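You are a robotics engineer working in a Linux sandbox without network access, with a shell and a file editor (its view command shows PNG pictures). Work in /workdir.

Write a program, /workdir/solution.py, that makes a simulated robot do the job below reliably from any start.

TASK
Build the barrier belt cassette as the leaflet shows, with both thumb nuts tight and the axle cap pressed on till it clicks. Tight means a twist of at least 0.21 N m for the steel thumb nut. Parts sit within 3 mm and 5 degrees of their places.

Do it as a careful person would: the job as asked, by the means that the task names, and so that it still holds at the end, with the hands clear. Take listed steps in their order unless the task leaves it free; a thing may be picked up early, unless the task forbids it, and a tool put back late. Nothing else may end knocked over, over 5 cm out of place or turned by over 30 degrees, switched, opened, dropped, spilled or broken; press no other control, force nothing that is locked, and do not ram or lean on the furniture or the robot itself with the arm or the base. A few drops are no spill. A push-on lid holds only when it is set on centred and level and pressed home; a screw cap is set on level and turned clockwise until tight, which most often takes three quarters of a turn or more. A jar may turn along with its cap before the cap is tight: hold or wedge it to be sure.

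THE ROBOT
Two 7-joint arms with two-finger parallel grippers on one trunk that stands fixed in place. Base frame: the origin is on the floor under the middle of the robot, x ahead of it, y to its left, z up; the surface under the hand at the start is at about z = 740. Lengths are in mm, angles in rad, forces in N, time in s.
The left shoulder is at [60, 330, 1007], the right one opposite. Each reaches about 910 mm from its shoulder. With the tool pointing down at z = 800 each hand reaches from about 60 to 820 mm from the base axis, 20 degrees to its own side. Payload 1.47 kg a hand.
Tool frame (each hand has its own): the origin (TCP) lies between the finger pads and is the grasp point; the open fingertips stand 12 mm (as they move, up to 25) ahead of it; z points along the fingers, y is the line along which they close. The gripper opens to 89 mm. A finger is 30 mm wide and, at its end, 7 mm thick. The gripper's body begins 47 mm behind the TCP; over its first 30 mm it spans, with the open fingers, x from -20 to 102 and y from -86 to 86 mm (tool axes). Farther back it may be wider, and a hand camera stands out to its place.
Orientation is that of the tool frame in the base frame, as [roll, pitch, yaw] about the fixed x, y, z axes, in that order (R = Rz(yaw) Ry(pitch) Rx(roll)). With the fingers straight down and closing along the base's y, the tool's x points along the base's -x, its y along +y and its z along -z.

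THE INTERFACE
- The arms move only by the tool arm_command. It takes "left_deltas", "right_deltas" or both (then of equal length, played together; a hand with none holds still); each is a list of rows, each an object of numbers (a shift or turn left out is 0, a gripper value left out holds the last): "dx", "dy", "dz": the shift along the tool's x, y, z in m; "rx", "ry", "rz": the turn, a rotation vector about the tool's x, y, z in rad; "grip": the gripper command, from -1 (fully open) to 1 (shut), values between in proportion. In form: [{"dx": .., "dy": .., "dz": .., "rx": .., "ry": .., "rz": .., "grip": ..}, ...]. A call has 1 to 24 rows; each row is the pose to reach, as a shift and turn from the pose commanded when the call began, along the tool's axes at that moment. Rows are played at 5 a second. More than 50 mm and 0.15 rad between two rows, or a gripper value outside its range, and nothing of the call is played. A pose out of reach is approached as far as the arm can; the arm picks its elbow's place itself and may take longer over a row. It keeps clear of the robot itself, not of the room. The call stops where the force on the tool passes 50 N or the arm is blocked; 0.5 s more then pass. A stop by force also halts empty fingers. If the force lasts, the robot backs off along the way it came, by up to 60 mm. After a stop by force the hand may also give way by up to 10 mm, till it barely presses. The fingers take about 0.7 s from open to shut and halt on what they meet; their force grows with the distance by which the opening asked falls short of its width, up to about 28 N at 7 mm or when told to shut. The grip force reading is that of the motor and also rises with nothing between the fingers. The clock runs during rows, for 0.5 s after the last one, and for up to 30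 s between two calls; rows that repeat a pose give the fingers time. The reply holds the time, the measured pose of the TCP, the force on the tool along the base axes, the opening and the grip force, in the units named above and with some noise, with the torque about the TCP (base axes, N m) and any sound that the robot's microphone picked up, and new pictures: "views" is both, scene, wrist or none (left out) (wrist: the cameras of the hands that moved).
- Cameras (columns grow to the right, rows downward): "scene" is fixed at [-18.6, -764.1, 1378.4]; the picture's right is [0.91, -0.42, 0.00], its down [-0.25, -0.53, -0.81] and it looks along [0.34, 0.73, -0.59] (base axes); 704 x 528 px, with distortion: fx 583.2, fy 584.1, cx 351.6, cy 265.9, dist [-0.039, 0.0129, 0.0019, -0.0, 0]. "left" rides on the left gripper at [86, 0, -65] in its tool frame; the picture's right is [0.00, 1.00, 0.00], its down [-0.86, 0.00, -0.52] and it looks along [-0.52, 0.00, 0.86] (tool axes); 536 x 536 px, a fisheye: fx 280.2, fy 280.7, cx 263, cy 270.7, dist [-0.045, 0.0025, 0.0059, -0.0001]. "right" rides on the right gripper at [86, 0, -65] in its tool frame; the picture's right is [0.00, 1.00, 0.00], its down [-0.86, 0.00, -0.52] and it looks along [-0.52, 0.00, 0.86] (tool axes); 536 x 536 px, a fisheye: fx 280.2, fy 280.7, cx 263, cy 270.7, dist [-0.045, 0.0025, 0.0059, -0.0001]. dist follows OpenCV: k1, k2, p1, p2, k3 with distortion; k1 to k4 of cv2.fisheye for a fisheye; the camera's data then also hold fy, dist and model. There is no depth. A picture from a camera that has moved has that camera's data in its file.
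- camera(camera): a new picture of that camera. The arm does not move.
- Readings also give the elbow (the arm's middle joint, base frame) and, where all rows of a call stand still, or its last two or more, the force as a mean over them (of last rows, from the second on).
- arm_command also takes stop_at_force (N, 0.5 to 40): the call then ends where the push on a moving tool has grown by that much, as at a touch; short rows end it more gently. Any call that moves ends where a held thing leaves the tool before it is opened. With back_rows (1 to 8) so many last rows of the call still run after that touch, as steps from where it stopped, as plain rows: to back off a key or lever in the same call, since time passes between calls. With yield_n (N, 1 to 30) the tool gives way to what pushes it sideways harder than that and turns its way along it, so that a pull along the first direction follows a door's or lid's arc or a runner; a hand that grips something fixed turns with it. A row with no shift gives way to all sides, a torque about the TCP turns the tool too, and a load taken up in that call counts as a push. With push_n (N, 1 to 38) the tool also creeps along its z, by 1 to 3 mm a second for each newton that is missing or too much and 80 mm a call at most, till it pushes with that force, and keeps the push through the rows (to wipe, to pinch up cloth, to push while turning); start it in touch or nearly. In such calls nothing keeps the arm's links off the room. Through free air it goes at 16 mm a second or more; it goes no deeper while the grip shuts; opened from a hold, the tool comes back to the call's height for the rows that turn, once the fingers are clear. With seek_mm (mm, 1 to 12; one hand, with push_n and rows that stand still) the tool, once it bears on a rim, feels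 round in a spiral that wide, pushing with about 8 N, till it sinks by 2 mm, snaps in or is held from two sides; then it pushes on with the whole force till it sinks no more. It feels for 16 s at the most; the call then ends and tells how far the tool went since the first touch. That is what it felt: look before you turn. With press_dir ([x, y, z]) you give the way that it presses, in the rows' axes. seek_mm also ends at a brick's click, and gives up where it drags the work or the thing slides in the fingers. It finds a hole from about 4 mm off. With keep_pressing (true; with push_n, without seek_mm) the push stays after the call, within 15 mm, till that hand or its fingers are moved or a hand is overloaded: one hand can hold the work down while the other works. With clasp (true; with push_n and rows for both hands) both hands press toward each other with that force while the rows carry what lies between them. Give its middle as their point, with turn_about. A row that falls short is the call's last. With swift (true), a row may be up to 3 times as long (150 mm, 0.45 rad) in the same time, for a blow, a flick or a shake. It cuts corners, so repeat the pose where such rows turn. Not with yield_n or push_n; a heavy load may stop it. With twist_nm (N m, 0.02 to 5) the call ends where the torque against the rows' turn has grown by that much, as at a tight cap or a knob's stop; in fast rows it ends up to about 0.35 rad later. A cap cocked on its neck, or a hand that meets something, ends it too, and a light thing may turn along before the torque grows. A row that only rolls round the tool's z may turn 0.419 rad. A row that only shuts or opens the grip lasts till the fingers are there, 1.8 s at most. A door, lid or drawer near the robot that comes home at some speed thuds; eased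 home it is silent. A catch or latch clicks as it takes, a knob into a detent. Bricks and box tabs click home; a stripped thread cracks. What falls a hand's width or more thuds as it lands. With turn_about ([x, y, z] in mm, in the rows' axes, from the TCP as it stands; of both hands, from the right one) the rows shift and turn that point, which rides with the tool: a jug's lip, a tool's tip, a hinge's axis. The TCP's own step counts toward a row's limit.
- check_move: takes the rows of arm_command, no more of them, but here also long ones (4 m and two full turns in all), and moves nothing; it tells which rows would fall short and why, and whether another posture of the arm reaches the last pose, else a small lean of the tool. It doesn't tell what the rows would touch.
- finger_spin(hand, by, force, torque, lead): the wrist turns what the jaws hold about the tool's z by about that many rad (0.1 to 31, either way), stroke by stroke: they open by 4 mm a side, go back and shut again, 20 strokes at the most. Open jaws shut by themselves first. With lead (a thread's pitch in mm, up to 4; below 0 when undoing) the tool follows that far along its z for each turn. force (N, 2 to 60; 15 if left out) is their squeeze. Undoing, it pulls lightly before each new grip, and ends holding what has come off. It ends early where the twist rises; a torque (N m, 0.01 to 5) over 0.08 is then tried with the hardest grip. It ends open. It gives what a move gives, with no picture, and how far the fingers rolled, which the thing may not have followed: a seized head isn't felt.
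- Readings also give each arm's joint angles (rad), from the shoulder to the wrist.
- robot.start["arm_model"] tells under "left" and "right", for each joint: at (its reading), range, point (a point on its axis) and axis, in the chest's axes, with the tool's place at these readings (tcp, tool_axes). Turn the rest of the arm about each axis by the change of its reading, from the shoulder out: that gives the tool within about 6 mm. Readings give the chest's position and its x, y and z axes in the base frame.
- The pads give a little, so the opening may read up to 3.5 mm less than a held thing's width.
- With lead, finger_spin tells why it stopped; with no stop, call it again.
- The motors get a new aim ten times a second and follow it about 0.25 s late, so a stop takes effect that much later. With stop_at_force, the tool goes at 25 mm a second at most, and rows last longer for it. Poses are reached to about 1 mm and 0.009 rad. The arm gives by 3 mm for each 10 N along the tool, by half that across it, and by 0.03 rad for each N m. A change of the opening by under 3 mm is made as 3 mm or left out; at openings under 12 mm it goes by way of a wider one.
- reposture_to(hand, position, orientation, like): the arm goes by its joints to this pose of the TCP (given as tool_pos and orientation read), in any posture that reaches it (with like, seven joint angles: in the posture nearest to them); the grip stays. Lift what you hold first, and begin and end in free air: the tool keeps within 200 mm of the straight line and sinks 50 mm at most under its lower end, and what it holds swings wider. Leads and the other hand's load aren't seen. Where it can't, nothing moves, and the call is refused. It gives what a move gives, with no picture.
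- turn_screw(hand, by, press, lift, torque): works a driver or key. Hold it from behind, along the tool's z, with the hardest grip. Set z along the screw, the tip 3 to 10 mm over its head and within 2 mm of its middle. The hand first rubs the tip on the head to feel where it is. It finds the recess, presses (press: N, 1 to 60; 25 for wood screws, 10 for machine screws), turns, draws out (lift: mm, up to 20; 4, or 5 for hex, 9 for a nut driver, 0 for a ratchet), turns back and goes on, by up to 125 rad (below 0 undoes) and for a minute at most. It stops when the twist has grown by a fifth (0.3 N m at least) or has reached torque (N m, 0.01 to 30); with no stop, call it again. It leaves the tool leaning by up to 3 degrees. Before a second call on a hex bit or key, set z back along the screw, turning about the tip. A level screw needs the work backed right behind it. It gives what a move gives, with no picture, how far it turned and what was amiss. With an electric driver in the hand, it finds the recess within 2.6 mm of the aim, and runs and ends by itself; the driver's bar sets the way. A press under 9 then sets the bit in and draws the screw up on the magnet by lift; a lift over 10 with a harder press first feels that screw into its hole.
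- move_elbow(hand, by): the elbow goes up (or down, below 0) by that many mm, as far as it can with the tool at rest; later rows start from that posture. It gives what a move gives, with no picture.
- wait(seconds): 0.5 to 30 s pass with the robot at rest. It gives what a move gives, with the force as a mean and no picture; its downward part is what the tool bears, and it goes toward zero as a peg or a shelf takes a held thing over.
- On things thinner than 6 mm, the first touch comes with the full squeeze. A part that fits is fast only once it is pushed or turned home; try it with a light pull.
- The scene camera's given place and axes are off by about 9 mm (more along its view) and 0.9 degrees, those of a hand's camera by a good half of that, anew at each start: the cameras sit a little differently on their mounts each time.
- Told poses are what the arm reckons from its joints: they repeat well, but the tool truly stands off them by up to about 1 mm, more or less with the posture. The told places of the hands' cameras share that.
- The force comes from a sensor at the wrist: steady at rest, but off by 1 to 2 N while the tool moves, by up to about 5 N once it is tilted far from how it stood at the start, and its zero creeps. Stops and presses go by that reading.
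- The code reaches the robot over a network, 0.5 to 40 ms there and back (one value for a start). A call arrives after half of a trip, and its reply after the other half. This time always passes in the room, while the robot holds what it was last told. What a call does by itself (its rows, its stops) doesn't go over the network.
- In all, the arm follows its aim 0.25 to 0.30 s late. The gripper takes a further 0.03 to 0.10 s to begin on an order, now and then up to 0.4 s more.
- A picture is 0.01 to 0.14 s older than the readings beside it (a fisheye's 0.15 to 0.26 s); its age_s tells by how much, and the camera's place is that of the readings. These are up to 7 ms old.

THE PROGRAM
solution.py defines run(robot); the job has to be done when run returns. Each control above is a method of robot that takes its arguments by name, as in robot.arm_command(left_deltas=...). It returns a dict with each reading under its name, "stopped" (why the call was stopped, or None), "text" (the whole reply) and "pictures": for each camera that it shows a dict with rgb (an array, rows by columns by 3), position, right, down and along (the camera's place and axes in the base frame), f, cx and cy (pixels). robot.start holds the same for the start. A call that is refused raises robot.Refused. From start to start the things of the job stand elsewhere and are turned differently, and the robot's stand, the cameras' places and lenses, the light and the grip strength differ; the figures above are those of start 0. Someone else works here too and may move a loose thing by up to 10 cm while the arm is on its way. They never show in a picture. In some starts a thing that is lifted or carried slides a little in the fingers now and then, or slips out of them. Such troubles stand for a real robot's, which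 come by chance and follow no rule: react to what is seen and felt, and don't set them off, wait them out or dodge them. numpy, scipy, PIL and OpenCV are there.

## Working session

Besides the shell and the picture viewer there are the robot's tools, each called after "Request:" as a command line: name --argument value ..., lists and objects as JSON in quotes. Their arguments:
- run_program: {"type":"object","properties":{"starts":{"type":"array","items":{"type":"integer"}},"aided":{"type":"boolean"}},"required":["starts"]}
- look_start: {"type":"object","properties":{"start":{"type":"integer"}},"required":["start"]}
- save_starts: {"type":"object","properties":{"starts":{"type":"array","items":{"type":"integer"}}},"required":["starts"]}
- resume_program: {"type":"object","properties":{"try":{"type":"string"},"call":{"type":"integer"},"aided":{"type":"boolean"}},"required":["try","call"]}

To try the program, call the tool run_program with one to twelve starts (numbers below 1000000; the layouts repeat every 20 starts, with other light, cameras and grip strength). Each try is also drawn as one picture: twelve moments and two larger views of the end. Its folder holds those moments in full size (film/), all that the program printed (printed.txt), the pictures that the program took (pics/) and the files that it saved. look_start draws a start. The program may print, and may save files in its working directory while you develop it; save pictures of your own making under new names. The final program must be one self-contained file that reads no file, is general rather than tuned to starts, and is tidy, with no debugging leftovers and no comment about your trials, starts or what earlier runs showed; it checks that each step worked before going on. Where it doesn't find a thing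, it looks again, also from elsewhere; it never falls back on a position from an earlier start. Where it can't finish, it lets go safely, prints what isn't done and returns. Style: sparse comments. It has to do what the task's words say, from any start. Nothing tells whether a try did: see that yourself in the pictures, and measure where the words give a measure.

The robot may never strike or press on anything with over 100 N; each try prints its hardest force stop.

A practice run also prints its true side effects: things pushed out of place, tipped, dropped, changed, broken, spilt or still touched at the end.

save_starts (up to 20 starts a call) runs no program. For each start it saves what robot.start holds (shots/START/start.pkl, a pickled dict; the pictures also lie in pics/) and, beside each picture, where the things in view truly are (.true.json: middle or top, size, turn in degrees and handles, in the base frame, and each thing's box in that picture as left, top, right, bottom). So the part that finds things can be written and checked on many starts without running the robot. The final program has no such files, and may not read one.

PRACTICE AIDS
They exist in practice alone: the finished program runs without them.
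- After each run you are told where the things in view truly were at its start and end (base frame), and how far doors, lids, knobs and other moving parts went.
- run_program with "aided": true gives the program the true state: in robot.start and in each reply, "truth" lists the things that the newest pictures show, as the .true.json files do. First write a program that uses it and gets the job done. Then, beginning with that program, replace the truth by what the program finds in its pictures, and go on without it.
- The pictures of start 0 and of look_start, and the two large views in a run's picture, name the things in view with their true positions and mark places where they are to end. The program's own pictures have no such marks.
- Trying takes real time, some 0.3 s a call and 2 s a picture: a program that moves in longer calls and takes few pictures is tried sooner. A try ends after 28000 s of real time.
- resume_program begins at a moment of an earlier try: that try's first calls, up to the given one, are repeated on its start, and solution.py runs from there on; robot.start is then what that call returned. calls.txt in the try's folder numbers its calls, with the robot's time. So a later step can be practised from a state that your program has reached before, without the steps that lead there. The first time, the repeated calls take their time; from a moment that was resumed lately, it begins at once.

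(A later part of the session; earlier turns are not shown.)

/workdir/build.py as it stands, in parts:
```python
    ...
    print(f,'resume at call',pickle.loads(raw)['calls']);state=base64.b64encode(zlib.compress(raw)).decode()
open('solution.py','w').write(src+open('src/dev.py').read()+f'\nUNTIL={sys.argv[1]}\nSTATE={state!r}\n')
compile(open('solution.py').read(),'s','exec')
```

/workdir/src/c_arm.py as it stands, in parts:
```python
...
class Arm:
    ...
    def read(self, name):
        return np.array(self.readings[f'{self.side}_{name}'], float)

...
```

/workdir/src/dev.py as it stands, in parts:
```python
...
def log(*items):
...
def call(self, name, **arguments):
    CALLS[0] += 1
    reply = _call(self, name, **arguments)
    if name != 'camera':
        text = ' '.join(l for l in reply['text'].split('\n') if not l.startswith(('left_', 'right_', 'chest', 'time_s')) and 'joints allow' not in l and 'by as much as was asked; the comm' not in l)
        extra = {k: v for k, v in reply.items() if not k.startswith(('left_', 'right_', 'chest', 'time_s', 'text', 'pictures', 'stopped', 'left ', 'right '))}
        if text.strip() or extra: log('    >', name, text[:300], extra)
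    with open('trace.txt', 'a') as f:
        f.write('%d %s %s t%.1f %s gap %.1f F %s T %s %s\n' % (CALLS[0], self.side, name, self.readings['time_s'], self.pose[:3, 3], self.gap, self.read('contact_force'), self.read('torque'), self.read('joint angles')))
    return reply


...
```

```bash
cd /workdir; ./lg 017 200 | grep -v "follow\|calibrated\|gripped\|  base"
```

```text
== runs/017_start1
[51] 0 pad right (306.9 -381.1 0.0 @-19.6) rolls [ 23.66 184.85] 79.10
[68]   held [-0.29 -0.22  0.59  0.01 -0.25 -0.81] [0.76]
[73]   seat [ 0.04 -0.23  0.18  0.04 -0.09 -0.01] [0.87]
[74]   tap 0 0 1.20 [ 0.11 -0.37  2.23 -0.27  0.18 -0.07] hover [-0.07 -0.07 -0.01] F [ 0.02 -0.67 -1.2 ] T [ 0.06  0.04 -0.01]
[75]   tap 0 0 2.40 [ 0.21 -0.39  2.13 -0.27  0.18 -0.07] hover [-0.07 -0.07 -0.01] F [-1.12 -0.55 -4.49] T [ 0.06  0.01 -0.01]
[78]   seat [ 0.39 -0.12  0.16  0.02 -0.07  0.  ] [0.85]
[79]   tap 0 0 1.20 [ 0.55 -0.05  1.94  0.13 -0.17  0.01] hover [-0.12 -0.2   0.19] F [ 0.03  0.2  -0.51] T [ 0.04 -0.02 -0.01]
[80]   tap 0 0 2.40 [ 0.5   0.18  0.64  0.13 -0.17 -0.1 ] hover [-0.12 -0.2   0.19] F [-0.04  0.35 -0.12] T [ 0.02 -0.02 -0.01]
[81]   tap 0 0 3.60 [ 0.5   0.18 -0.36  0.13 -0.17 -0.1 ] hover [-0.12 -0.2   0.19] F [-0.09  0.28 -0.23] T [ 0.03  0.01 -0.01]
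[88]   seated (0.0 -0.8 -0.6 @-0.4) 0.70 1.00
[88] 1 pad right (547.6 -134.1 0.0 @46.9) rolls [171.86 302.08] 138.50
[103]   held [-0.11 -0.02  0.59 -0.   -0.28  0.4 ] [0.43]
[108]   seat [-0.12  0.01  0.05 -0.21 -0.09  0.06] [0.78]
[109]   tap 0 0 1.20 [-0.15  0.15  2.44 -0.1  -0.21 -0.32] hover [-0.09  0.03 -0.01] F [ 0.14 -0.25 -0.08] T [-0.06 -0.03  0.  ]
[110]   tap 0 0 2.40 [-0.29 -0.03  1.04 -0.15 -0.18  0.12] hover [-0.09  0.03 -0.01] F [ 0.11 -0.03 -0.08] T [-0.02 -0.03 -0.  ]
[111]   tap 0 0 3.60 [ 0.02 -0.07 -0.96 -0.1  -0.21  0.13] hover [-0.09  0.03 -0.01] F [ 0.46 -0.12 -0.43] T [-0.03 -0.05  0.01]
[118]   seated (0.3 -0.3 -1.0 @0.2) 0.72 1.00
== runs/017_start10
[51] 0 pad right (491.9 -66.9 0.0 @-73.6) rolls [287.37 260.28] 71.80
[67]   held [-0.56 -0.05  0.83 -0.   -0.32 -0.33] [0.64]
[72]   seat [-0.35 -0.35  0.37  0.09  0.05  0.07] [0.78]
[73]   tap 0 0 1.20 [ 0.17  0.67  1.9   0.08 -0.09  0.23] hover [-0.24 -0.24  0.17] F [-0.06  0.1  -1.44] T [ 0.03 -0.04 -0.01]
[74]   tap 0 0 2.40 [ 0.54 -0.15  1.09  0.2  -0.08  0.09] hover [-0.24 -0.24  0.17] F [-1.33  0.67 -1.09] T [-0.04 -0.05  0.  ]
[75]   tap 0 0 3.60 [ 0.55 -0.05 -1.41  0.04 -0.24  0.14] hover [-0.24 -0.24  0.17] F [-2.17 -0.96 -1.3 ] T [ 0.   -0.09  0.  ]
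[82]   seated (-0.4 -0.0 -1.4 @0.3) 0.85 1.00
[82] 1 pad right (236.0 -285.4 0.0 @31.3) rolls [48.15 75.14] 119.90
[97]   held [-0.49  0.03  0.59 -0.03  0.2  -1.39] [0.69]
[102]   seat [0.31 0.07 0.42 0.17 0.02 0.08] [0.78]
[103]   tap 0 0 1.20 [ 4.05 -0.18 14.38  1.48  0.07  0.1 ] hover [  1.08  -0.05 -14.34] F [  4.92   1.68 -21.78] T [-1.08 -0.17 -0.24]
[106]   seat [ 0.18 -0.15  0.26  0.14 -0.01 -0.05] [0.8]
[107]     > arm_command stops so far: 1, the hardest at 66 N stopped in row 2 (right hand): the force on the tool passed its limit at 66 N (the readings are from after the stop); the commanded pose is
[107]   tap 0 0 1.20 [ 4.99 -1.3  14.71  0.52 -0.3   0.16] hover [  7.54  -2.76 -48.58] F [-7.48  2.24 48.7 ] T [2.51 0.4  0.36]
[108]     > arm_command stops so far: 1, the hardest at 66 N {'stops so far': '1, the hardest at 66 N'}
[108]   tap 0 0 2.40 [ 5.46 -1.44 14.6   0.61 -0.58  0.22] hover [  7.54  -2.76 -48.58] F [-3.59  5.57 22.99] T [1.6  0.19 0.17]
[109]     > arm_command stops so far: 2, the hardest at 68 N stopped in row 2 (right hand): the force on the tool passed its limit at 68 N (the readings are from after the stop); the commanded pose is
[109]   tap 0 0 3.60 [ 4.54 -1.35 14.51  0.74 -0.24  0.  ] hover [  7.54  -2.76 -48.58] F [-6.21  5.05 45.51] T [2.49 0.33 0.32]
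[110]     > arm_command stops so far: 2, the hardest at 68 N {'stops so far': '2, the hardest at 68 N'}
[111]     > arm_command stops so far: 2, the hardest at 68 N {'stops so far': '2, the hardest at 68 N'}
[112]   seat [ 0.35  0.43  0.05  0.11 -0.01  0.29] [0.79]
[113]     > arm_command stops so far: 2, the hardest at 68 N {'stops so far': '2, the hardest at 68 N'}
[113]   tap 0.60 0 1.20 [ 4.6  -2.1  14.56  0.45 -0.41  0.11] hover [  0.17   0.01 -13.59] F [  4.81  -1.23 -23.19] T [-1.05 -0.19 -0.12]
[114]     > arm_command stops so far: 2, the hardest at 68 N {'stops so far': '2, the hardest at 68 N'}
[115]     > arm_command stops so far: 3, the hardest at 68 N stopped in row 1 (right hand): the force on the tool passed its limit at 54 N (the readings are from after the stop); the commanded pose is
[116]   seat [ 0.84 -0.07 -0.4   0.01 -0.09  0.08] [0.78]
[117]     > arm_command stops so far: 3, the hardest at 68 N {'stops so far': '3, the hardest at 68 N'}
[117]   tap -0.60 0 1.20 [ 3.82 -1.42 14.75  0.8  -0.34  0.09] hover [-0.11 -0.83 -0.51] F [  8.17   1.01 -25.51] T [-1.31 -0.38 -0.09]
[118]     > arm_command stops so far: 3, the hardest at 68 N {'stops so far': '3, the hardest at 68 N'}
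[119]     > arm_command stops so far: 3, the hardest at 68 N {'stops so far': '3, the hardest at 68 N'}
[120]   seat [-0.68  0.31 -0.09  0.11  0.02 -0.01] [0.77]
[121]     > arm_command stops so far: 4, the hardest at 68 N stopped in row 3 (right hand): the force on the tool passed its limit at 60 N (the readings are from after the stop); the commanded pose is
[121]   tap 0 0.60 1.20 [ 5.16 -1.41 14.84  0.49 -0.06  0.34] hover [  7.29   1.29 -35.  ] F [-7.35 -1.27 34.48] T [ 0.68  0.19 -0.01]
[122]     > arm_command stops so far: 4, the hardest at 68 N {'stops so far': '4, the hardest at 68 N'}
[122]   tap 0 0.60 2.40 [ 5.38 -1.41 14.74  0.48 -0.26  0.13] hover [  7.29   1.29 -35.  ] F [-2.81  2.14  9.49] T [ 0.13  0.06 -0.17]
[123]     > arm_command stops so far: 5, the hardest at 68 N stopped in row 2 (right hand): the force on the tool passed its limit at 54 N (the readings are from after the stop); the commanded pose is
[123]   tap 0 0.60 3.60 [ 5.24 -0.59 14.42  0.99 -0.36  0.  ] hover [  7.29   1.29 -35.  ] F [-6.75 -1.18 34.07] T [ 0.61  0.16 -0.04]
[124]     > arm_command stops so far: 5, the hardest at 68 N {'stops so far': '5, the hardest at 68 N'}
[125]     > arm_command stops so far: 5, the hardest at 68 N {'stops so far': '5, the hardest at 68 N'}
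[126]   seat [ 0.23  0.42  0.19  0.17 -0.01  0.19] [0.76]
[127]     > arm_command stops so far: 5, the hardest at 68 N {'stops so far': '5, the hardest at 68 N'}
[127]   tap 0 -0.60 1.20 [ 4.75 -1.31 14.35  0.85 -0.11 -0.13] hover [  1.06  -1.33 -13.39] F [  2.49   1.54 -20.91] T [-0.79 -0.18 -0.14]
[128]     > arm_command stops so far: 6, the hardest at 68 N stopped in row 3 (right hand): the force on the tool passed its limit at 57 N (the readings are from after the stop); the commanded pose is
[129]     > arm_command stops so far: 6, the hardest at 68 N {'stops so far': '6, the hardest at 68 N'}
[130]   seat [ 0.03 -0.1   0.14  0.17  0.04  0.08] [0.76]
[131]     > arm_command stops so far: 6, the hardest at 68 N {'stops so far': '6, the hardest at 68 N'}
[131]   tap 1.20 0 1.20 [ 4.66 -1.61 14.61  0.55 -0.15  0.19] hover [ 0.18 -0.03 -0.28] F [  0.54   1.48 -21.16] T [-0.47  0.09  0.12]
[132]     > arm_command stops so far: 6, the hardest at 68 N {'stops so far': '6, the hardest at 68 N'}
[133]     > arm_command stops so far: 6, the hardest at 68 N {'stops so far': '6, the hardest at 68 N'}
[134]   seat [-0.   -0.07 -0.08  0.14  0.02 -0.06] [0.79]
[135]     > arm_command stops so far: 7, the hardest at 68 N stopped in row 3 (right hand): the force on the tool passed its limit at 60 N (the readings are from after the stop); the commanded pose is
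[135]   tap -1.20 0 1.20 [ 4.59 -1.3  14.57  0.69 -0.2  -0.18] hover [  2.6   -2.52 -34.29] F [-2.16  2.58 33.44] T [1.96 0.33 0.25]
[136]     > arm_command stops so far: 7, the hardest at 68 N {'stops so far': '7, the hardest at 68 N'}
[136]   tap -1.20 0 2.40 [ 5.48 -1.09 14.46  0.74 -0.51 -0.1 ] hover [  2.6   -2.52 -34.29] F [3.71 9.21 7.77] T [1.56 0.07 0.09]
[137]     > arm_command stops so far: 8, the hardest at 70 N stopped in row 2 (right hand): the force on the tool passed its limit at 70 N (the readings are from after the stop); the commanded pose is
[137]   tap -1.20 0 3.60 [ 6.7  -1.15 14.47  0.69 -0.2  -0.01] hover [  2.6   -2.52 -34.29] F [ 0.09  3.58 18.69] T [1.75 0.31 0.42]
[138]     > arm_command stops so far: 8, the hardest at 70 N {'stops so far': '8, the hardest at 70 N'}
[139]     > arm_command stops so far: 8, the hardest at 70 N {'stops so far': '8, the hardest at 70 N'}
[140]   seat [ 0.28 -0.36  0.03  0.11  0.09  0.03] [0.8]
[141]     > arm_command stops so far: 8, the hardest at 70 N {'stops so far': '8, the hardest at 70 N'}
[141]   tap 0.64 0.64 1.20 [ 4.04 -0.98 14.55  1.01  0.05 -0.1 ] hover [ -3.87  -5.9  -12.11] F [  3.87   0.52 -21.19] T [-1.06 -0.18 -0.06]
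[142]     > arm_command stops so far: 8, the hardest at 70 N {'stops so far': '8, the hardest at 70 N'}
[143]     > arm_command stops so far: 8, the hardest at 70 N {'stops so far': '8, the hardest at 70 N'}
[144]   seat [ 0.07 -0.02 -0.03  0.13  0.03  0.  ] [0.76]
[145]     > arm_command stops so far: 9, the hardest at 70 N stopped in row 2 (right hand): the force on the tool passed its limit at 68 N (the readings are from after the stop); the commanded pose is
[145]   tap -0.64 0.64 1.20 [ 3.99 -1.08 14.78  0.75  0.03 -0.07] hover [  1.62  -9.4  -45.58] F [-0.05 11.68 40.72] T [ 2.4   0.09 -0.25]
[146]     > arm_command stops so far: 9, the hardest at 70 N {'stops so far': '9, the hardest at 70 N'}
[146]   tap -0.64 0.64 2.40 [ 5.34 -1.5  14.87  0.44 -0.55  0.02] hover [  1.62  -9.4  -45.58] F [ 2.29  5.18 23.01] T [ 1.38 -0.03 -0.14]
[147]     > arm_command stops so far: 10, the hardest at 70 N stopped in row 2 (right hand): the force on the tool passed its limit at 63 N (the readings are from after the stop); the commanded pose i
[147]   tap -0.64 0.64 3.60 [ 5.01 -1.31 14.76  0.74 -0.51 -0.02] hover [  1.62  -9.4  -45.58] F [-0.58 10.07 42.78] T [ 2.52  0.08 -0.17]
[148]     > arm_command stops so far: 10, the hardest at 70 N {'stops so far': '10, the hardest at 70 N'}
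[149]     > arm_command stops so far: 10, the hardest at 70 N {'stops so far': '10, the hardest at 70 N'}
[150]   seat [ 0.47  0.66 -0.05  0.14  0.02  0.26] [0.76]
[151]     > arm_command stops so far: 11, the hardest at 70 N stopped in row 3 (right hand): the force on the tool passed its limit at 53 N (the readings are from after the stop); the commanded pose i
[151]   tap -0.64 -0.64 1.20 [ 4.83 -1.52 14.8   0.83 -0.46  0.08] hover [  2.18   1.01 -15.89] F [-2.51  0.46 13.88] T [0.56 0.15 0.09]
[152]     > arm_command stops so far: 11, the hardest at 70 N {'stops so far': '11, the hardest at 70 N'}
[152]   tap -0.64 -0.64 2.40 [ 5.45 -2.37 15.11  0.27 -0.52  0.05] hover [  2.18   1.01 -15.89] F [ 1.13  6.51 -9.26] T [0.48 0.02 0.17]
[153]     > arm_command stops so far: 11, the hardest at 70 N {'stops so far': '11, the hardest at 70 N'}
[154]     > arm_command stops so far: 11, the hardest at 70 N {'stops so far': '11, the hardest at 70 N'}
[155]   seat [ 0.04 -0.44 -0.1   0.13  0.04 -0.03] [0.77]
[156]     > arm_command stops so far: 12, the hardest at 70 N stopped in row 2 (right hand): the force on the tool passed its limit at 62 N (the readings are from after the stop); the commanded pose i
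[156]   tap 0.64 -0.64 1.20 [ 3.92 -1.82 15.02  0.35  0.45 -0.02] hover [  5.06   2.29 -39.06] F [-3.63 -0.09 35.18] T [0.96 0.12 0.03]
[157]     > arm_command stops so far: 12, the hardest at 70 N {'stops so far': '12, the hardest at 70 N'}
[157]   tap 0.64 -0.64 2.40 [ 6.21 -2.37 15.5   0.02 -0.67  0.11] hover [  5.06   2.29 -39.06] F [-1.55  3.06 11.75] T [1.06 0.21 0.27]
[158]     > arm_command stops so far: 13, the hardest at 70 N stopped in row 2 (right hand): the force on the tool passed its limit at 69 N (the readings are from after the stop); the commanded pose i
[158]   tap 0.64 -0.64 3.60 [ 5.17 -1.78 14.8   0.45 -0.28 -0.15] hover [  5.06   2.29 -39.06] F [-5.22 -1.24 39.7 ] T [1.19 0.21 0.03]
[158]   trouble it does not go in (387.7 33.1 62.4 @122.1) 23.20 [0.28 1.53 0.51]
[159]     > arm_command stops so far: 13, the hardest at 70 N {'stops so far': '13, the hardest at 70 N'}
[161]     > arm_command stops so far: 13, the hardest at 70 N {'stops so far': '13, the hardest at 70 N'}
[162]     > arm_command stops so far: 13, the hardest at 70 N {'stops so far': '13, the hardest at 70 N'}
[163]     > arm_command stops so far: 13, the hardest at 70 N {'stops so far': '13, the hardest at 70 N'}
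[164]     > arm_command stops so far: 13, the hardest at 70 N {'stops so far': '13, the hardest at 70 N'}
[165]   held [-0.31 -0.29  0.57 -0.01 -0.14 -0.28] [0.69]
[166]     > arm_command stops so far: 13, the hardest at 70 N {'stops so far': '13, the hardest at 70 N'}
[167]     > arm_command stops so far: 13, the hardest at 70 N {'stops so far': '13, the hardest at 70 N'}
[168]     > arm_command stops so far: 13, the hardest at 70 N {'stops so far': '13, the hardest at 70 N'}
[169]     > arm_command stops so far: 13, the hardest at 70 N {'stops so far': '13, the hardest at 70 N'}
[170]   seat [-0.19  0.05  0.28  0.14  0.12  0.05] [0.78]
[171]     > arm_command stops so far: 13, the hardest at 70 N {'stops so far': '13, the hardest at 70 N'}
[171]   tap 0 0 1.20 [ 4.   -0.79 14.13  1.18  0.01 -0.1 ] hover [  1.42   0.73 -15.27] F [  3.31   1.78 -21.06] T [-1.05 -0.2  -0.1 ]
[172]     > arm_command stops so far: 13, the hardest at 70 N {'stops so far': '13, the hardest at 70 N'}
[173]     > arm_command stops so far: 13, the hardest at 70 N {'stops so far': '13, the hardest at 70 N'}
[174]   seat [ 0.13 -0.01  0.35  0.07  0.11 -0.  ] [0.72]
[175]     > arm_command stops so far: 14, the hardest at 70 N stopped in row 2 (right hand): the force on the tool passed its limit at 59 N (the readings are from after the stop); the commanded pose i
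[175]   tap 0 0 1.20 [ 4.74 -1.28 13.79  0.68  0.05 -0.05] hover [  5.59  -2.04 -47.35] F [-5.72  1.71 47.24] T [2.48 0.44 0.12]
[176]     > arm_command stops so far: 14, the hardest at 70 N {'stops so far': '14, the hardest at 70 N'}
[176]   tap 0 0 2.40 [ 5.14 -1.24 13.68  0.77 -0.1   0.06] hover [  5.59  -2.04 -47.35] F [-3.06  4.41 23.02] T [1.66 0.23 0.06]
[177]     > arm_command stops so far: 15, the hardest at 70 N stopped in row 2 (right hand): the force on the tool passed its limit at 57 N (the readings are from after the stop); the commanded pose i
[177]   tap 0 0 3.60 [ 6.22 -1.38 13.88  0.74 -0.71  0.23] hover [  5.59  -2.04 -47.35] F [-5.72  2.36 46.71] T [2.47 0.44 0.1 ]
[178]     > arm_command stops so far: 15, the hardest at 70 N {'stops so far': '15, the hardest at 70 N'}
[179]     > arm_command stops so far: 15, the hardest at 70 N {'stops so far': '15, the hardest at 70 N'}
[180]   seat [ 0.13  0.18 -0.25  0.11  0.09  0.  ] [0.79]
[181]     > arm_command stops so far: 15, the hardest at 70 N {'stops so far': '15, the hardest at 70 N'}
[181]   tap 0.60 0 1.20 [ 4.31 -1.73 14.13  0.94 -0.13  0.06] hover [-3.64 -6.26 -9.66] F [  4.27   3.02 -23.02] T [-0.88 -0.11 -0.13]
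[182]     > arm_command stops so far: 15, the hardest at 70 N {'stops so far': '15, the hardest at 70 N'}
[183]     > arm_command stops so far: 15, the hardest at 70 N {'stops so far': '15, the hardest at 70 N'}
< truncated lines 137-269 >
...7]   tap 0 0 1.20 [-0.05  0.01  2.38  0.09 -0.09 -0.06] hover [-0.08 -0.18 -0.32] F [-1.55  0.32 -2.66] T [-0.04 -0.08  0.01]
[80]   seat [-0.2  -0.28 -0.62 -0.06  0.07 -0.02] [0.67]
[81]   tap 0.60 0 1.20 [ 0.57 -0.72  3.13 -0.17  0.03  0.01] hover [-2.37  1.1  -1.43] F [-1.65 -1.05 -1.68] T [-0.02 -0.04 -0.  ]
[82]   tap 0.60 0 2.40 [ 0.57 -0.72  3.03 -0.17  0.03  0.01] hover [-2.37  1.1  -1.43] F [ 0.33  2.65 -7.93] T [-0.03 -0.05 -0.05]
[85]   seat [-0.16  0.06  0.24 -0.04  0.05  0.04] [0.69]
[86]   tap -0.60 0 1.20 [ 0.52  0.1   1.59 -0.17  0.03 -0.03] hover [-0.06 -0.27 -0.21] F [-0.38 -0.08 -0.18] T [ 0.06 -0.03  0.  ]
[87]   tap -0.60 0 2.40 [ 0.54  0.28  0.77  0.29  0.03 -0.  ] hover [-0.06 -0.27 -0.21] F [-0.02  0.09 -0.11] T [0.01 0.02 0.01]
[88]   tap -0.60 0 3.60 [ 0.52  0.38 -0.83  0.29  0.03 -0.  ] hover [-0.06 -0.27 -0.21] F [0.51 0.03 0.21] T [ 0.01 -0.04  0.01]
[95]   seated (-0.2 -1.3 -1.3 @-0.5) 0.56 1.00
[95] 1 pad right (639.3 -294.9 0.0 @16.7) rolls [160.05 213.61] 136.30
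[110]   held [-0.79  0.18  0.53 -0.   -0.27  0.41] [0.69]
[115]   seat [ 0.    0.23  0.44 -0.03  0.24  0.04] [0.7]
[116]   tap 0 0 1.20 [ 0.02  0.24  1.47 -0.07  0.38  0.09] hover [-0.06  0.21 -0.21] F [ 0.08  0.08 -0.09] T [ 0.02  0.   -0.01]
[117]   tap 0 0 2.40 [ 0.    0.34  0.77 -0.07  0.38  0.09] hover [-0.06  0.21 -0.21] F [0.02 0.21 0.21] T [ 0.03  0.02 -0.01]
[118]   tap 0 0 3.60 [-0.19  0.31 -0.93 -0.07  0.38  0.09] hover [-0.06  0.21 -0.21] F [-0.11  0.06  0.19] T [ 0.02  0.05 -0.  ]
[125]   seated (0.3 0.1 -0.8 @0.1) 0.69 1.00
== runs/017_start6
[51] 0 pad right (420.9 -177.1 0.0 @-159.2) rolls [210.16 152.36] 77.10
[67]   held [-0.32  0.07  0.42  0.   -0.1  -0.  ] [0.57]
[72]   seat [-0.6   0.22 -0.22 -0.14 -0.1  -0.01] [0.65]
[73]   tap 0 0 1.20 [ 0.28 -0.05  2.83  0.14  0.02 -0.43] hover [-0.21 -0.22 -0.14] F [-1.59  0.59 -6.86] T [-0.03 -0.04  0.04]
[76]   seat [ 0.1   0.37  0.08 -0.12 -0.14 -0.01] [0.66]
[77]   tap 0 0 1.20 [ 0.19 -0.09  2.45  0.05 -0.03  0.11] hover [-0.12  0.27 -0.03] F [-0.65 -0.61 -3.47] T [-0.05 -0.09  0.03]
[80]   seat [ 0.36 -0.22 -0.07 -0.14 -0.14  0.01] [0.64]
[81]   tap 0.60 0 1.20 [-0.13 -0.38  2.94  0.05 -0.03  0.11] hover [-2.47  0.52 -0.1 ] F [ -4.34   1.52 -13.62] T [-0.01 -0.1  -0.01]
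[84]   seat [-0.48 -0.13  0.01 -0.13 -0.04 -0.01] [0.64]
[85]   tap -0.60 0 1.20 [ 0.44  0.38  1.34 -0.1   0.01  0.14] hover [0.03 0.14 0.1 ] F [-0.26 -0.49 -0.34] T [-0.05  0.01  0.01]
[86]   tap -0.60 0 2.40 [ 0.42  0.57  0.24 -0.1   0.01  0.14] hover [0.03 0.14 0.1 ] F [ 0.2  -0.    0.14] T [-0.01 -0.    0.01]
[87]   tap -0.60 0 3.60 [ 0.26  0.53 -0.36 -0.16  0.1   0.14] hover [0.03 0.14 0.1 ] F [ 0.65  0.01 -0.48] T [-0.01 -0.    0.01]
[94]   seated (0.0 -1.1 -0.1 @1.2) 0.69 1.00
[94] 1 pad right (412.5 -86.2 0.0 @-106.5) rolls [  5.89 274.53] 135.40
[110]   held [-0.42 -0.29  0.32 -0.02  0.05 -0.78] [0.47]
[115]   seat [-0.71 -0.13  0.11 -0.24 -0.04  0.11] [0.64]
[116]   tap 0 0 1.20 [-0.4   0.06  2.59 -0.23  0.01 -0.04] hover [-0.65  0.31 -0.1 ] F [-1.18 -1.7  -2.07] T [ 0.01 -0.07 -0.01]
[119]   seat [ 0.2  -0.07  0.03 -0.2  -0.03 -0.  ] [0.67]
[120]   tap 0 0 1.20 [-0.63  0.36  2.55  0.16 -0.11  0.03] hover [-0.35  0.25  0.25] F [ 0.37 -1.71 -4.44] T [-0.01  0.04 -0.02]
[123]   seat [ 0.01  0.02  0.01 -0.2  -0.03 -0.01] [0.66]
[124]   tap 0.60 0 1.20 [-0.01 -0.06  2.73  0.19 -0.06  0.03] hover [-0.43 -0.03  0.03] F [-1.48  1.31 -0.32] T [0.13 0.02 0.01]
[125]   tap 0.60 0 2.40 [-0.03 -0.09  2.73  0.14 -0.03  0.02] hover [-0.43 -0.03  0.03] F [-1.19 -0.83 -5.89] T [ 0.1  -0.03 -0.05]
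[128]   seat [ 0.05 -0.11 -0.05 -0.28 -0.03  0.01] [0.65]
[129]   tap -0.60 0 1.20 [-0.53  0.59  2.08  0.19 -0.06  0.02] hover [-0.34 -0.03  0.35] F [ 0.27 -1.58 -3.94] T [ 0.04  0.05 -0.02]
[132]   seat [-0.11  0.16  0.06 -0.18 -0.03 -0.02] [0.69]
[133]   tap 0 0.60 1.20 [ 0.45 -0.44  2.84 -0.27 -0.04  0.09] hover [-0.48  0.1   0.23] F [-0.56 -0.58 -2.34] T [ 0.01 -0.01 -0.01]
[136]   seat [ 0.1  -0.21  0.07 -0.16 -0.07 -0.01] [0.68]
[137]   tap 0 -0.60 1.20 [-0.17  0.14  2.54  0.11  0.13  0.03] hover [-0.4   0.18  0.14] F [-0.27  1.2  -1.94] T [-0.07 -0.06 -0.01]
[138]   tap 0 -0.60 2.40 [-0.29  0.24  2.35  0.14 -0.03  0.05] hover [-0.4   0.18  0.14] F [-0.9   0.26 -5.92] T [ 0.01 -0.06 -0.03]
[141]   seat [ 0.1   0.06 -0.11 -0.25 -0.05 -0.01] [0.67]
[142]   tap 1.20 0 1.20 [-0.05 -1.47  3.99 -0.22  0.14 -0.36] hover [-2.78 -1.69 -1.93] F [-1.79  0.47 -4.38] T [ 0.07  0.21 -0.02]
[145]   seat [ 0.09 -0.08 -0.2  -0.22 -0.    0.03] [0.7]
[146]   tap -1.20 0 1.20 [-0.76  1.29  1.39  0.15 -0.11  0.14] hover [-1.01  0.15 -0.47] F [ 3.17 -1.95 -1.22] T [ 0.02 -0.04 -0.02]
[147]   tap -1.20 0 2.40 [-0.44  0.89  0.28  0.26 -0.04  0.15] hover [-1.01  0.15 -0.47] F [ 3.93 -2.31 -1.31] T [ 0.01 -0.11  0.01]
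[148]   tap -1.20 0 3.60 [-0.68  0.76 -0.53  0.4   0.07  0.16] hover [-1.01  0.15 -0.47] F [ 3.34 -3.98 -4.28] T [ 0.12 -0.03  0.01]
[155]   seated (0.0 -0.3 -1.7 @-0.2) 0.89 1.00
== runs/017_start7
[1]     > reposture_to head pan, tilt: [0.161, 0.991] {'head pan, tilt': [0.161, 0.991]}
[2]     > reposture_to head pan, tilt: [0.161, 0.991] {'head pan, tilt': [0.161, 0.991]}
[3]     > reposture_to head pan, tilt: [0.161, 0.991] {'head pan, tilt': [0.161, 0.991]}
[4]     > arm_command head pan, tilt: [0.161, 0.991] {'head pan, tilt': [0.161, 0.991]}
[6]     > reposture_to head pan, tilt: [0.161, 0.991] {'head pan, tilt': [0.161, 0.991]}
[7]     > arm_command head pan, tilt: [0.161, 0.991] {'head pan, tilt': [0.161, 0.991]}
[9]     > reposture_to head pan, tilt: [0.161, 0.991] {'head pan, tilt': [0.161, 0.991]}
[10]     > arm_command head pan, tilt: [0.161, 0.991] {'head pan, tilt': [0.161, 0.991]}
[12]     > reposture_to head pan, tilt: [0.161, 0.991] {'head pan, tilt': [0.161, 0.991]}
[13]     > arm_command head pan, tilt: [0.161, 0.991] {'head pan, tilt': [0.161, 0.991]}
[15]     > arm_command head pan, tilt: [0.161, 0.991] {'head pan, tilt': [0.161, 0.991]}
[16]     > arm_command head pan, tilt: [0.161, 0.991] {'head pan, tilt': [0.161, 0.991]}
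[17]     > arm_command head pan, tilt: [0.161, 0.991] {'head pan, tilt': [0.161, 0.991]}
[19]     > arm_command head pan, tilt: [0.161, 0.991] {'head pan, tilt': [0.161, 0.991]}
[20]     > arm_command head pan, tilt: [0.161, 0.991] {'head pan, tilt': [0.161, 0.991]}
[22]     > arm_command head pan, tilt: [0.161, 0.991] {'head pan, tilt': [0.161, 0.991]}
[23]     > arm_command head pan, tilt: [0.161, 0.991] {'head pan, tilt': [0.161, 0.991]}
[25]     > arm_command head pan, tilt: [0.161, 0.991] {'head pan, tilt': [0.161, 0.991]}
[26]     > arm_command head pan, tilt: [0.161, 0.991] {'head pan, tilt': [0.161, 0.991]}
[28]     > arm_command head pan, tilt: [0.161, 0.991] {'head pan, tilt': [0.161, 0.991]}
[29]     > reposture_to head pan, tilt: [0.161, 0.991] {'head pan, tilt': [0.161, 0.991]}
[30]     > reposture_to head pan, tilt: [0.161, 0.991] {'head pan, tilt': [0.161, 0.991]}
[31]     > arm_command head pan, tilt: [0.161, 0.991] {'head pan, tilt': [0.161, 0.991]}
[33]     > reposture_to head pan, tilt: [0.161, 0.991] {'head pan, tilt': [0.161, 0.991]}
[34]     > arm_command head pan, tilt: [0.161, 0.991] {'head pan, tilt': [0.161, 0.991]}
[36]     > reposture_to head pan, tilt: [0.161, 0.991] {'head pan, tilt': [0.161, 0.991]}
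[37]     > arm_command head pan, tilt: [0.161, 0.991] {'head pan, tilt': [0.161, 0.991]}
[39]     > arm_command head pan, tilt: [0.161, 0.991] {'head pan, tilt': [0.161, 0.991]}
[40]     > arm_command head pan, tilt: [0.161, 0.991] {'head pan, tilt': [0.161, 0.991]}
[41]     > arm_command head pan, tilt: [0.161, 0.991] {'head pan, tilt': [0.161, 0.991]}
[43]     > arm_command head pan, tilt: [0.161, 0.991] {'head pan, tilt': [0.161, 0.991]}
[44]     > arm_command head pan, tilt: [0.161, 0.991] {'head pan, tilt': [0.161, 0.991]}
[46]     > arm_command head pan, tilt: [0.161, 0.991] {'head pan, tilt': [0.161, 0.991]}
[47]     > arm_command head pan, tilt: [0.161, 0.991] {'head pan, tilt': [0.161, 0.991]}
[49]     > arm_command head pan, tilt: [0.161, 0.991] {'head pan, tilt': [0.161, 0.991]}
[50]     > arm_command head pan, tilt: [0.161, 0.991] {'head pan, tilt': [0.161, 0.991]}
[51] 0 pad right (544.4 -39.9 0.0 @69.0) rolls [69.77 66.52] 71.50
[52]     > arm_command head pan, tilt: [0.161, 0.991] {'head pan, tilt': [0.161, 0.991]}
[53]     > reposture_to head pan, tilt: [0.161, 0.991] {'head pan, tilt': [0.161, 0.991]}
[54]     > reposture_to head pan, tilt: [0.161, 0.991] {'head pan, tilt': [0.161, 0.991]}
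[55]     > arm_command head pan, tilt: [0.161, 0.991] {'head pan, tilt': [0.161, 0.991]}
[56]     > arm_command head pan, tilt: [0.161, 0.991] {'head pan, tilt': [0.161, 0.991]}
[58]     > arm_command head pan, tilt: [0.161, 0.991] {'head pan, tilt': [0.161, 0.991]}
[59]     > arm_command head pan, tilt: [0.161, 0.991] {'head pan, tilt': [0.161, 0.991]}
[61]     > arm_command head pan, tilt: [0.161, 0.991] {'head pan, tilt': [0.161, 0.991]}
[62]     > arm_command head pan, tilt: [0.161, 0.991] {'head pan, tilt': [0.161, 0.991]}
[63]     > arm_command head pan, tilt: [0.161, 0.991] {'head pan, tilt': [0.161, 0.991]}
[64]     > arm_command head pan, tilt: [0.161, 0.991] {'head pan, tilt': [0.161, 0.991]}
[65]     > arm_command right hand out of reach, approached as far as the arm can: row 8 (row 8: the arm would meet the other arm; short by 6.0 mm and 0.017 rad) head pan, tilt: [0.161, 0.991] {'head p
[65]   trouble it did not get to the cassette (364.5 171.8 201.4 @125.2) 23.20 [ 0.37 -0.07  0.28]
[66]     > arm_command head pan, tilt: [0.161, 0.991] {'head pan, tilt': [0.161, 0.991]}
[68]     > arm_command right hand out of reach, approached as far as the arm can: row 1 (row 1: the arm would meet the other arm; short by 6.0 mm and 0.017 rad) head pan, tilt: [0.161, 0.991] {'head p
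[68]   trouble it did not get to the cassette (364.1 171.6 201.1 @125.2) 23.20 [0.22 0.18 0.14]
[69]     > arm_command head pan, tilt: [0.161, 0.991] {'head pan, tilt': [0.161, 0.991]}
[71]     > arm_command right hand out of reach, approached as far as the arm can: row 1 (row 1: the arm would meet the other arm; short by 6.0 mm and 0.017 rad) head pan, tilt: [0.161, 0.991] {'head p
[71]   trouble it did not get to the cassette (364.1 171.6 201.1 @125.3) 23.20 [0.26 0.1  0.25]
[72]     > arm_command head pan, tilt: [0.161, 0.991] {'head pan, tilt': [0.161, 0.991]}
[73]   TROUBLE it does not go in (364.1 171.6 201.1 @125.3) 23.20 [-0.1 -0.2 -0.1]
[74]     > arm_command head pan, tilt: [0.161, 0.991] {'head pan, tilt': [0.161, 0.991]}
[75] Traceback (most recent call last):
<run_path>.Failed: it does not go in

== runs/017_start8
[51] 0 pad left (342.3 -15.1 0.0 @-19.3) rolls [ 62.99 143.73] 74.10
[66]   held [-0.58  0.68  0.55 -0.01 -0.57  0.27] [0.86]
[71]   seat [-0.09 -0.42  0.4   0.03  0.17 -0.06] [0.8]
[72]   tap 0 0 1.20 [-0.17 -1.01  2.77 -0.25  0.12 -0.27] hover [ 0.24 -0.1   0.15] F [-0.3  -1.07 -2.47] T [0.06 0.05 0.01]
[75]   seat [ 0.03  0.2   0.13 -0.02  0.16  0.01] [0.8]
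[76]   tap 0 0 1.20 [ 0.3   0.48  1.73 -0.04  0.11  0.21] hover [-0.13 -0.39 -0.12] F [0.21 0.21 0.14] T [ 0.04 -0.02 -0.  ]
[77]   tap 0 0 2.40 [0.12 0.08 1.62 0.02 0.02 0.21] hover [-0.13 -0.39 -0.12] F [-1.61  0.95 -2.78] T [ 0.04 -0.08  0.02]
[84]   seated (-0.2 0.2 -0.9 @-0.5) 0.79 1.00
[84] 1 pad right (405.0 -221.3 0.0 @108.1) rolls [238.09 189.53] 127.00
[100]   held [-0.75 -0.02  0.55  0.01 -0.25  0.84] [0.69]
[105]   seat [-0.33 -0.23  0.29 -0.02  0.   -0.01] [0.77]
[106]   tap 0 0 1.20 [-0.27 -0.39  2.1  -0.08  0.04 -0.15] hover [-0.05 -0.07 -0.11] F [ 0.28 -0.6  -1.79] T [-0.01 -0.02 -0.  ]
[107]   tap 0 0 2.40 [-0.36  0.12 -0.49  0.29 -0.32  0.39] hover [-0.05 -0.07 -0.11] F [ 0.08 -0.06  0.01] T [ 0.02 -0.03  0.  ]
[108]   tap 0 0 3.60 [-0.34  0.11 -1.1  -0.08  0.04 -0.15] hover [-0.05 -0.07 -0.11] F [-0.19 -0.72 -0.25] T [ 0.01 -0.01  0.01]
[115]   seated (0.2 -0.0 -1.0 @0.2) 0.85 1.00
== runs/017_start9
[51] 0 pad left (271.3 34.7 0.0 @77.7) rolls [164.06 162.22] 75.20
[66]   held [-1.21 -0.44  0.46  0.01 -0.23 -0.51] [0.56]
[71]   seat [-0.11  0.29  0.37 -0.16  0.18  0.04] [0.82]
[72]   tap 0 0 1.20 [ 0.46  0.23  2.55  0.23 -0.12  0.3 ] hover [-0.89  0.18 -0.18] F [-2.9   0.01 -2.28] T [-0.1  -0.02  0.03]
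[75]   seat [ 0.08 -0.12 -0.17 -0.13  0.17  0.03] [0.86]
[76]   tap 0 0 1.20 [ 0.06  0.09  2.55 -0.14  0.18 -0.08] hover [-3.46  0.76 -2.21] F [0.4  0.71 0.2 ] T [-0.01 -0.01  0.01]
[77]   tap 0 0 2.40 [ 0.13  0.05  2.45 -0.21  0.08 -0.06] hover [-3.46  0.76 -2.21] F [-1.09  0.74 -2.56] T [ 0.06 -0.02  0.  ]
[80]   seat [-0.27 -0.3   0.11 -0.14  0.23 -0.02] [0.84]
[81]   tap 0.60 0 1.20 [ 0.55 -1.27  3.14 -0.03 -0.42  0.11] hover [-3.85  0.52 -2.35] F [-1.5  -1.18 -2.2 ] T [ 0.04 -0.02  0.01]
[84]   seat [-0.43 -0.33 -0.01 -0.14  0.24 -0.01] [0.85]
[85]   tap -0.60 0 1.20 [ 0.19  0.22  2.27 -0.03  0.12  0.01] hover [-2.66 -0.19 -1.47] F [ 0.22  0.7  -0.73] T [ 0.06  0.01 -0.01]
[86]   tap -0.60 0 2.40 [ 0.19  0.22  2.17 -0.03  0.12  0.01] hover [-2.66 -0.19 -1.47] F [ 0.2   0.46 -2.26] T [ 0.03 -0.04 -0.01]
[89]   seat [-0.04  0.21  0.06 -0.17  0.21  0.01] [0.86]
[90]   tap 0 0.60 1.20 [-0.89  1.09  3.23  0.01  0.08 -0.16] hover [-2.81  0.55 -2.17] F [ 2.36  0.92 -0.86] T [ 0.    0.05 -0.04]
[91]   tap 0 0.60 2.40 [-0.95  1.02  3.23 -0.09  0.02 -0.13] hover [-2.81  0.55 -2.17] F [ 1.19  0.37 -3.88] T [-0.05  0.01 -0.02]
[94]   seat [ 0.06 -0.12 -0.16 -0.12  0.22  0.01] [0.83]
[95]   tap 0 -0.60 1.20 [ 0.31 -0.51  2.61 -0.19 -0.11 -0.09] hover [-2.23  0.06 -1.33] F [ 2.08  0.27 -1.09] T [ 0.03  0.02 -0.04]
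[96]   tap 0 -0.60 2.40 [ 0.24 -0.37  2.41 -0.29 -0.17 -0.06] hover [-2.23  0.06 -1.33] F [ 1.73  0.7  -2.84] T [ 0.05  0.01 -0.05]
[99]   seat [-0.1  -0.25  0.11 -0.14  0.16 -0.01] [0.87]
[100]   tap 1.20 0 1.20 [-0.19 -0.54  2.6   0.05 -0.29 -0.32] hover [-2.82  0.28 -1.4 ] F [-1.63 -0.09 -2.43] T [-0.03 -0.02 -0.01]
[103]   seat [-0.28 -0.05 -0.01 -0.1   0.17  0.01] [0.88]
[104]   tap -1.20 0 1.20 [ 0.52  0.54  1.91  0.12 -0.18  0.27] hover [ 0.46  0.02 -0.  ] F [ 1.31  0.2  -1.14] T [ 0.   -0.13 -0.03]
[105]   tap -1.20 0 2.40 [ 0.55  0.78  1.    0.19 -0.41  0.28] hover [ 0.46  0.02 -0.  ] F [ 3.06 -0.33 -1.85] T [ 0.05 -0.14 -0.06]
[106]   tap -1.20 0 3.60 [ 0.64  0.71  0.8   0.24 -0.38  0.32] hover [ 0.46  0.02 -0.  ] F [ 3.71  0.77 -2.35] T [ 0.01 -0.3  -0.1 ]
[113]   seated (-0.1 0.3 -0.1 @-0.3) 0.85 1.00
[113] 1 pad right (320.2 -44.9 0.0 @56.8) rolls [155.84 213.02] 147.90
[129]   held [-0.42  0.1   0.68 -0.   -0.28 -0.11] [0.66]
[134]   seat [ 0.6   0.12  0.95 -0.01  0.09  0.05] [0.77]
[135]   tap 0 0 1.20 [-0.19 -0.36  1.79 -0.3   0.12 -0.11] hover [-0.62 -0.69 -0.73] F [0.8  0.72 0.56] T [ 0.   -0.08  0.02]
[136]   tap 0 0 2.40 [-0.19 -0.16  1.59 -0.3   0.12 -0.11] hover [-0.62 -0.69 -0.73] F [ 0.14 -0.04 -2.01] T [ 0.02 -0.04  0.01]
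[143]   seated (0.0 -0.3 -0.3 @-0.4) 0.74 1.00
```

```bash
cd /workdir; python3 - <<'E'
s=open('src/dev.py').read()
i=s.index("    if name != 'camera':");j=s.index("    with open('trace.txt'")
s=s[:i]+'''    if name != 'camera':
        text = ' '.join(l for l in reply['text'].split('\\n') if not l.startswith(('left_', 'right_', 'chest', 'time_s', 'head pan', 'stops so far')) and 'joints allow' not in l and 'by as much as was asked; the comm' not in l)
        if text.strip(): log('    >', name, text[:300].replace('; the commanded pose is now the measured one', ''))
'''+s[j:]
open('src/dev.py','w').write(s)
E
./lg 017_start[2345] 150 | grep -v "follow\|calibrated\|gripped\|  base\|head pan\|  seat \[" | head -75; sed -n 98,103p runs/017_start10/trace.txt; sed -n 63,66p runs/017_start7/trace.txt
```

```text
== runs/017_start2
[51] 0 pad right (476.9 -194.0 0.0 @-84.5) rolls [289.78 302.44] 74.60
[67]   held [-0.01 -0.27  0.08 -0.01  0.05  0.46] [0.5]
[73]   tap 0 0 1.20 [-0.03 -0.12  1.48 -0.05  0.11 -0.05] hover [ 0.13 -0.1   0.23] F [-0.83 -0.6   0.47] T [ 0.02 -0.01  0.  ]
[74]   tap 0 0 2.40 [-0.06 -0.07  0.38  0.05  0.17  0.04] hover [ 0.13 -0.1   0.23] F [-0.38  0.03 -0.38] T [0.02 0.01 0.  ]
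[75]   tap 0 0 3.60 [-0.11 -0.08 -0.12 -0.05  0.11  0.06] hover [ 0.13 -0.1   0.23] F [ 0.51  0.07 -1.64] T [ 0.05  0.02 -0.  ]
[82]   seated (-0.3 0.0 -1.4 @-0.1) 0.86 1.00
[82] 1 pad right (309.1 -284.8 0.0 @128.8) rolls [266.4   47.81] 123.20
[98]   held [-0.81 -0.63  0.45  0.   -0.08  0.36] [0.71]
[104]   tap 0 0 1.20 [-0.3   0.25  1.51  0.07 -0.04  0.03] hover [0.02 0.2  0.01] F [-0.28 -0.16 -0.25] T [0.01 0.05 0.  ]
[105]   tap 0 0 2.40 [-0.12  0.38  0.61  0.07 -0.04  0.03] hover [0.02 0.2  0.01] F [-0.22 -0.08  0.06] T [0.   0.04 0.  ]
[106]   tap 0 0 3.60 [-0.3   0.25 -0.19  0.07 -0.04  0.03] hover [0.02 0.2  0.01] F [-0.16  0.22 -0.12] T [ 0.05  0.01 -0.  ]
[113]   seated (0.4 -0.1 -1.2 @-0.4) 0.71 1.00
== runs/017_start3
[51] 0 pad right (380.2 -320.7 0.0 @32.0) rolls [ 61.7  184.26] 76.40
[67]   held [-0.34 -0.13  0.35 -0.   -0.19  0.71] [0.37]
[73]   tap 0 0 1.20 [-0.42 -0.19  1.62 -0.27 -0.05  0.11] hover [-0.17  0.15  0.17] F [ 0.23 -0.37 -0.14] T [-0.05 -0.04  0.  ]
[74]   tap 0 0 2.40 [ 0.06 -0.35  0.2  -0.12 -0.29 -0.18] hover [-0.17  0.15  0.17] F [ 0.3  -0.3  -0.13] T [-0.02 -0.03 -0.  ]
[75]   tap 0 0 3.60 [-0.03 -0.34 -0.3  -0.12 -0.29 -0.18] hover [-0.17  0.15  0.17] F [ 0.37 -0.11 -0.84] T [-0.02 -0.02 -0.01]
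[82]   seated (-0.3 0.1 -1.5 @-0.3) 0.69 1.00
[82] 1 pad right (480.7 -63.2 0.0 @179.9) rolls [179.58 186.53] 129.60
[97]   held [-0.47 -0.12  0.27  0.   -0.21 -0.28] [0.37]
[99]   trouble the way down is blocked (569.5 37.8 149.4 @-138.2) 23.20 [2.76 0.   1.36]
[105]   held [-0.39 -0.17  0.33  0.   -0.22 -0.32] [0.37]
[107]   trouble the way down is blocked (568.8 37.7 152.9 @-137.9) 23.20 [ 0.8  -0.32  0.26]
[113]   held [ 0.01  0.22  0.29 -0.01 -0.16 -0.47] [0.36]
[115]   trouble the way down is blocked (569.6 38.8 143.6 @-139.0) 23.20 [ 3.17 -0.56  1.66]
[118]   TROUBLE it does not go in (568.5 36.9 201.0 @-139.0) 23.20 [ 0.  -0.1  0. ]
[120] Traceback (most recent call last):
<run_path>.Failed: it does not go in

== runs/017_start4
[51] 0 pad right (211.9 -85.2 0.0 @-169.5) rolls [164.28 254.64] 76.70
[60]   TROUBLE it is no longer there (210.4 -88.4 52.1 @-136.6) 41.60 [-0.1 -0.5 -0.4]
[68]   looked over [('pad', array([ 228., -132.]), 2.4), ('pad', array([ 260., -138.]), 2.2), ('drum', array([ 368., -141.]), 2.2)]
[68] 0 pad right (259.6 -137.6 0.0 @-163.2) rolls [185.1  254.86] 103.40
[76]   TROUBLE the fingers met something (260.8 -140.1 39.0 @-131.0) 41.10 [ 0.2 -0.6  1.4]
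[84]   looked over [('pad', array([ 229., -132.]), 2.5), ('pad', array([ 261., -138.]), 2.5), ('drum', array([ 368., -141.]), 2.3), ('cap', array([449
[84] 0 pad right (260.7 -138.0 0.0 @-164.2) rolls [184.3  255.04] 123.60
[92]   TROUBLE the fingers met something (259.1 -141.4 39.3 @-131.6) 41.10 [-0.5 -0.6  1.5]
[100]   looked over [('pad', array([ 229., -131.]), 2.7), ('drum', array([ 368., -141.]), 2.3), ('pad', array([ 261., -138.]), 1.9), ('cap', array([44
[100] 0 pad right (260.6 -137.6 0.0 @-163.4) rolls [185.03 254.9 ] 143.20
[108]   TROUBLE the fingers met something (260.1 -141.2 39.1 @-132.9) 40.80 [-0.2 -1.2  1.3]
[116]   looked over [('pad', array([ 261., -137.]), 2.5), ('pad', array([ 229., -131.]), 2.5), ('drum', array([ 367., -140.]), 2.3), ('cap', array([44
[116] Traceback (most recent call last):
<run_path>.Failed: no more tries

== runs/017_start5
[51] 0 pad right (335.0 -358.6 0.0 @74.3) rolls [111.65  89.83] 76.40
[67]   held [-0.72 -0.38  0.37  0.01 -0.03 -0.79] [0.71]
[73]   tap 0 0 1.20 [ 0.05 -0.07  2.6   0.07  0.17  0.03] hover [-1.32 -0.4  -0.34] F [ 2.07  1.62 -4.24] T [-0.02 -0.01 -0.02]
[77]   tap 0 0 1.20 [-0.05  0.01  2.38  0.09 -0.09 -0.06] hover [-0.08 -0.18 -0.32] F [-1.55  0.32 -2.66] T [-0.04 -0.08  0.01]
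[81]   tap 0.60 0 1.20 [ 0.57 -0.72  3.13 -0.17  0.03  0.01] hover [-2.37  1.1  -1.43] F [-1.65 -1.05 -1.68] T [-0.02 -0.04 -0.  ]
[82]   tap 0.60 0 2.40 [ 0.57 -0.72  3.03 -0.17  0.03  0.01] hover [-2.37  1.1  -1.43] F [ 0.33  2.65 -7.93] T [-0.03 -0.05 -0.05]
[86]   tap -0.60 0 1.20 [ 0.52  0.1   1.59 -0.17  0.03 -0.03] hover [-0.06 -0.27 -0.21] F [-0.38 -0.08 -0.18] T [ 0.06 -0.03  0.  ]
[87]   tap -0.60 0 2.40 [ 0.54  0.28  0.77  0.29  0.03 -0.  ] hover [-0.06 -0.27 -0.21] F [-0.02  0.09 -0.11] T [0.01 0.02 0.01]
[88]   tap -0.60 0 3.60 [ 0.52  0.38 -0.83  0.29  0.03 -0.  ] hover [-0.06 -0.27 -0.21] F [0.51 0.03 0.21] T [ 0.01 -0.04  0.01]
[95]   seated (-0.2 -1.3 -1.3 @-0.5) 0.56 1.00
[95] 1 pad right (639.3 -294.9 0.0 @16.7) rolls [160.05 213.61] 136.30
[110]   held [-0.79  0.18  0.53 -0.   -0.27  0.41] [0.69]
[116]   tap 0 0 1.20 [ 0.02  0.24  1.47 -0.07  0.38  0.09] hover [-0.06  0.21 -0.21] F [ 0.08  0.08 -0.09] T [ 0.02  0.   -0.01]
[117]   tap 0 0 2.40 [ 0.    0.34  0.77 -0.07  0.38  0.09] hover [-0.06  0.21 -0.21] F [0.02 0.21 0.21] T [ 0.03  0.02 -0.01]
[118]   tap 0 0 3.60 [-0.19  0.31 -0.93 -0.07  0.38  0.09] hover [-0.06  0.21 -0.21] F [-0.11  0.06  0.19] T [ 0.02  0.05 -0.  ]
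[125]   seated (0.3 0.1 -0.8 @0.1) 0.69 1.00
98 right arm_command t141.6 [384.3  29.  178.6] gap 23.2 F [-0.2 -0.3  0.3] T [ 0.05 -0.03  0.  ] [ 0.51  0.14  0.42  2.03 -0.28  1.05  2.1 ]
99 right arm_command t146.9 [384.4  29.6  64.7] gap 23.2 F [-0.2 -0.6  0.2] T [ 0.09 -0.03  0.01] [ 0.55  0.34  0.37  2.13 -0.44  0.78  2.25]
100 right arm_command t148.0 [387.2  31.2  62.5] gap 23.2 F [-1.2  0.8 14.6] T [-0.22  0.66 -0.08] [ 0.54  0.36  0.37  2.11 -0.43  0.79  2.24]
101 right arm_command t148.8 [387.3  31.2  62.5] gap 23.2 F [-1.2  0.6 14.5] T [-0.19  0.65 -0.08] [ 0.54  0.36  0.37  2.11 -0.43  0.79  2.24]
102 right camera t148.8 [387.3  31.2  62.5] gap 23.2 F [-1.2  0.6 14.5] T [-0.19  0.65 -0.08] [ 0.54  0.36  0.37  2.11 -0.43  0.79  2.24]
103 right arm_command t149.9 [386.8  31.4  62. ] gap 23.2 F [-2.1 -1.2 36.8] T [-0.62  1.68 -0.03] [ 0.54  0.36  0.37  2.1  -0.43  0.8   2.22]
63 right arm_command t95.0 [543.6 -36.5  64.3] gap 23.2 F [-0.1 -0.3 -0.2] T [0.02 0.   0.01] [ 0.6   0.56  0.    1.75 -0.23  0.92  2.22]
64 right arm_command t96.5 [543.5 -36.5 199.1] gap 23.2 F [ 0.  -0.3 -0.1] T [0.03 0.01 0.02] [ 0.61  0.39  0.01  1.6  -0.2   1.22  2.15]
65 right arm_command t98.7 [364.5 171.8 201.4] gap 23.2 F [ 0.3 -0.3 -0.2] T [0.02 0.04 0.02] [ 0.93  0.47  0.21  1.48 -0.29  1.28  2.18]
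66 right arm_command t99.4 [364.1 171.6 201. ] gap 23.2 F [ 0.1 -0.2 -0.1] T [0.01 0.02 0.02] [ 0.93  0.47  0.21  1.48 -0.29  1.28  2.18]
```

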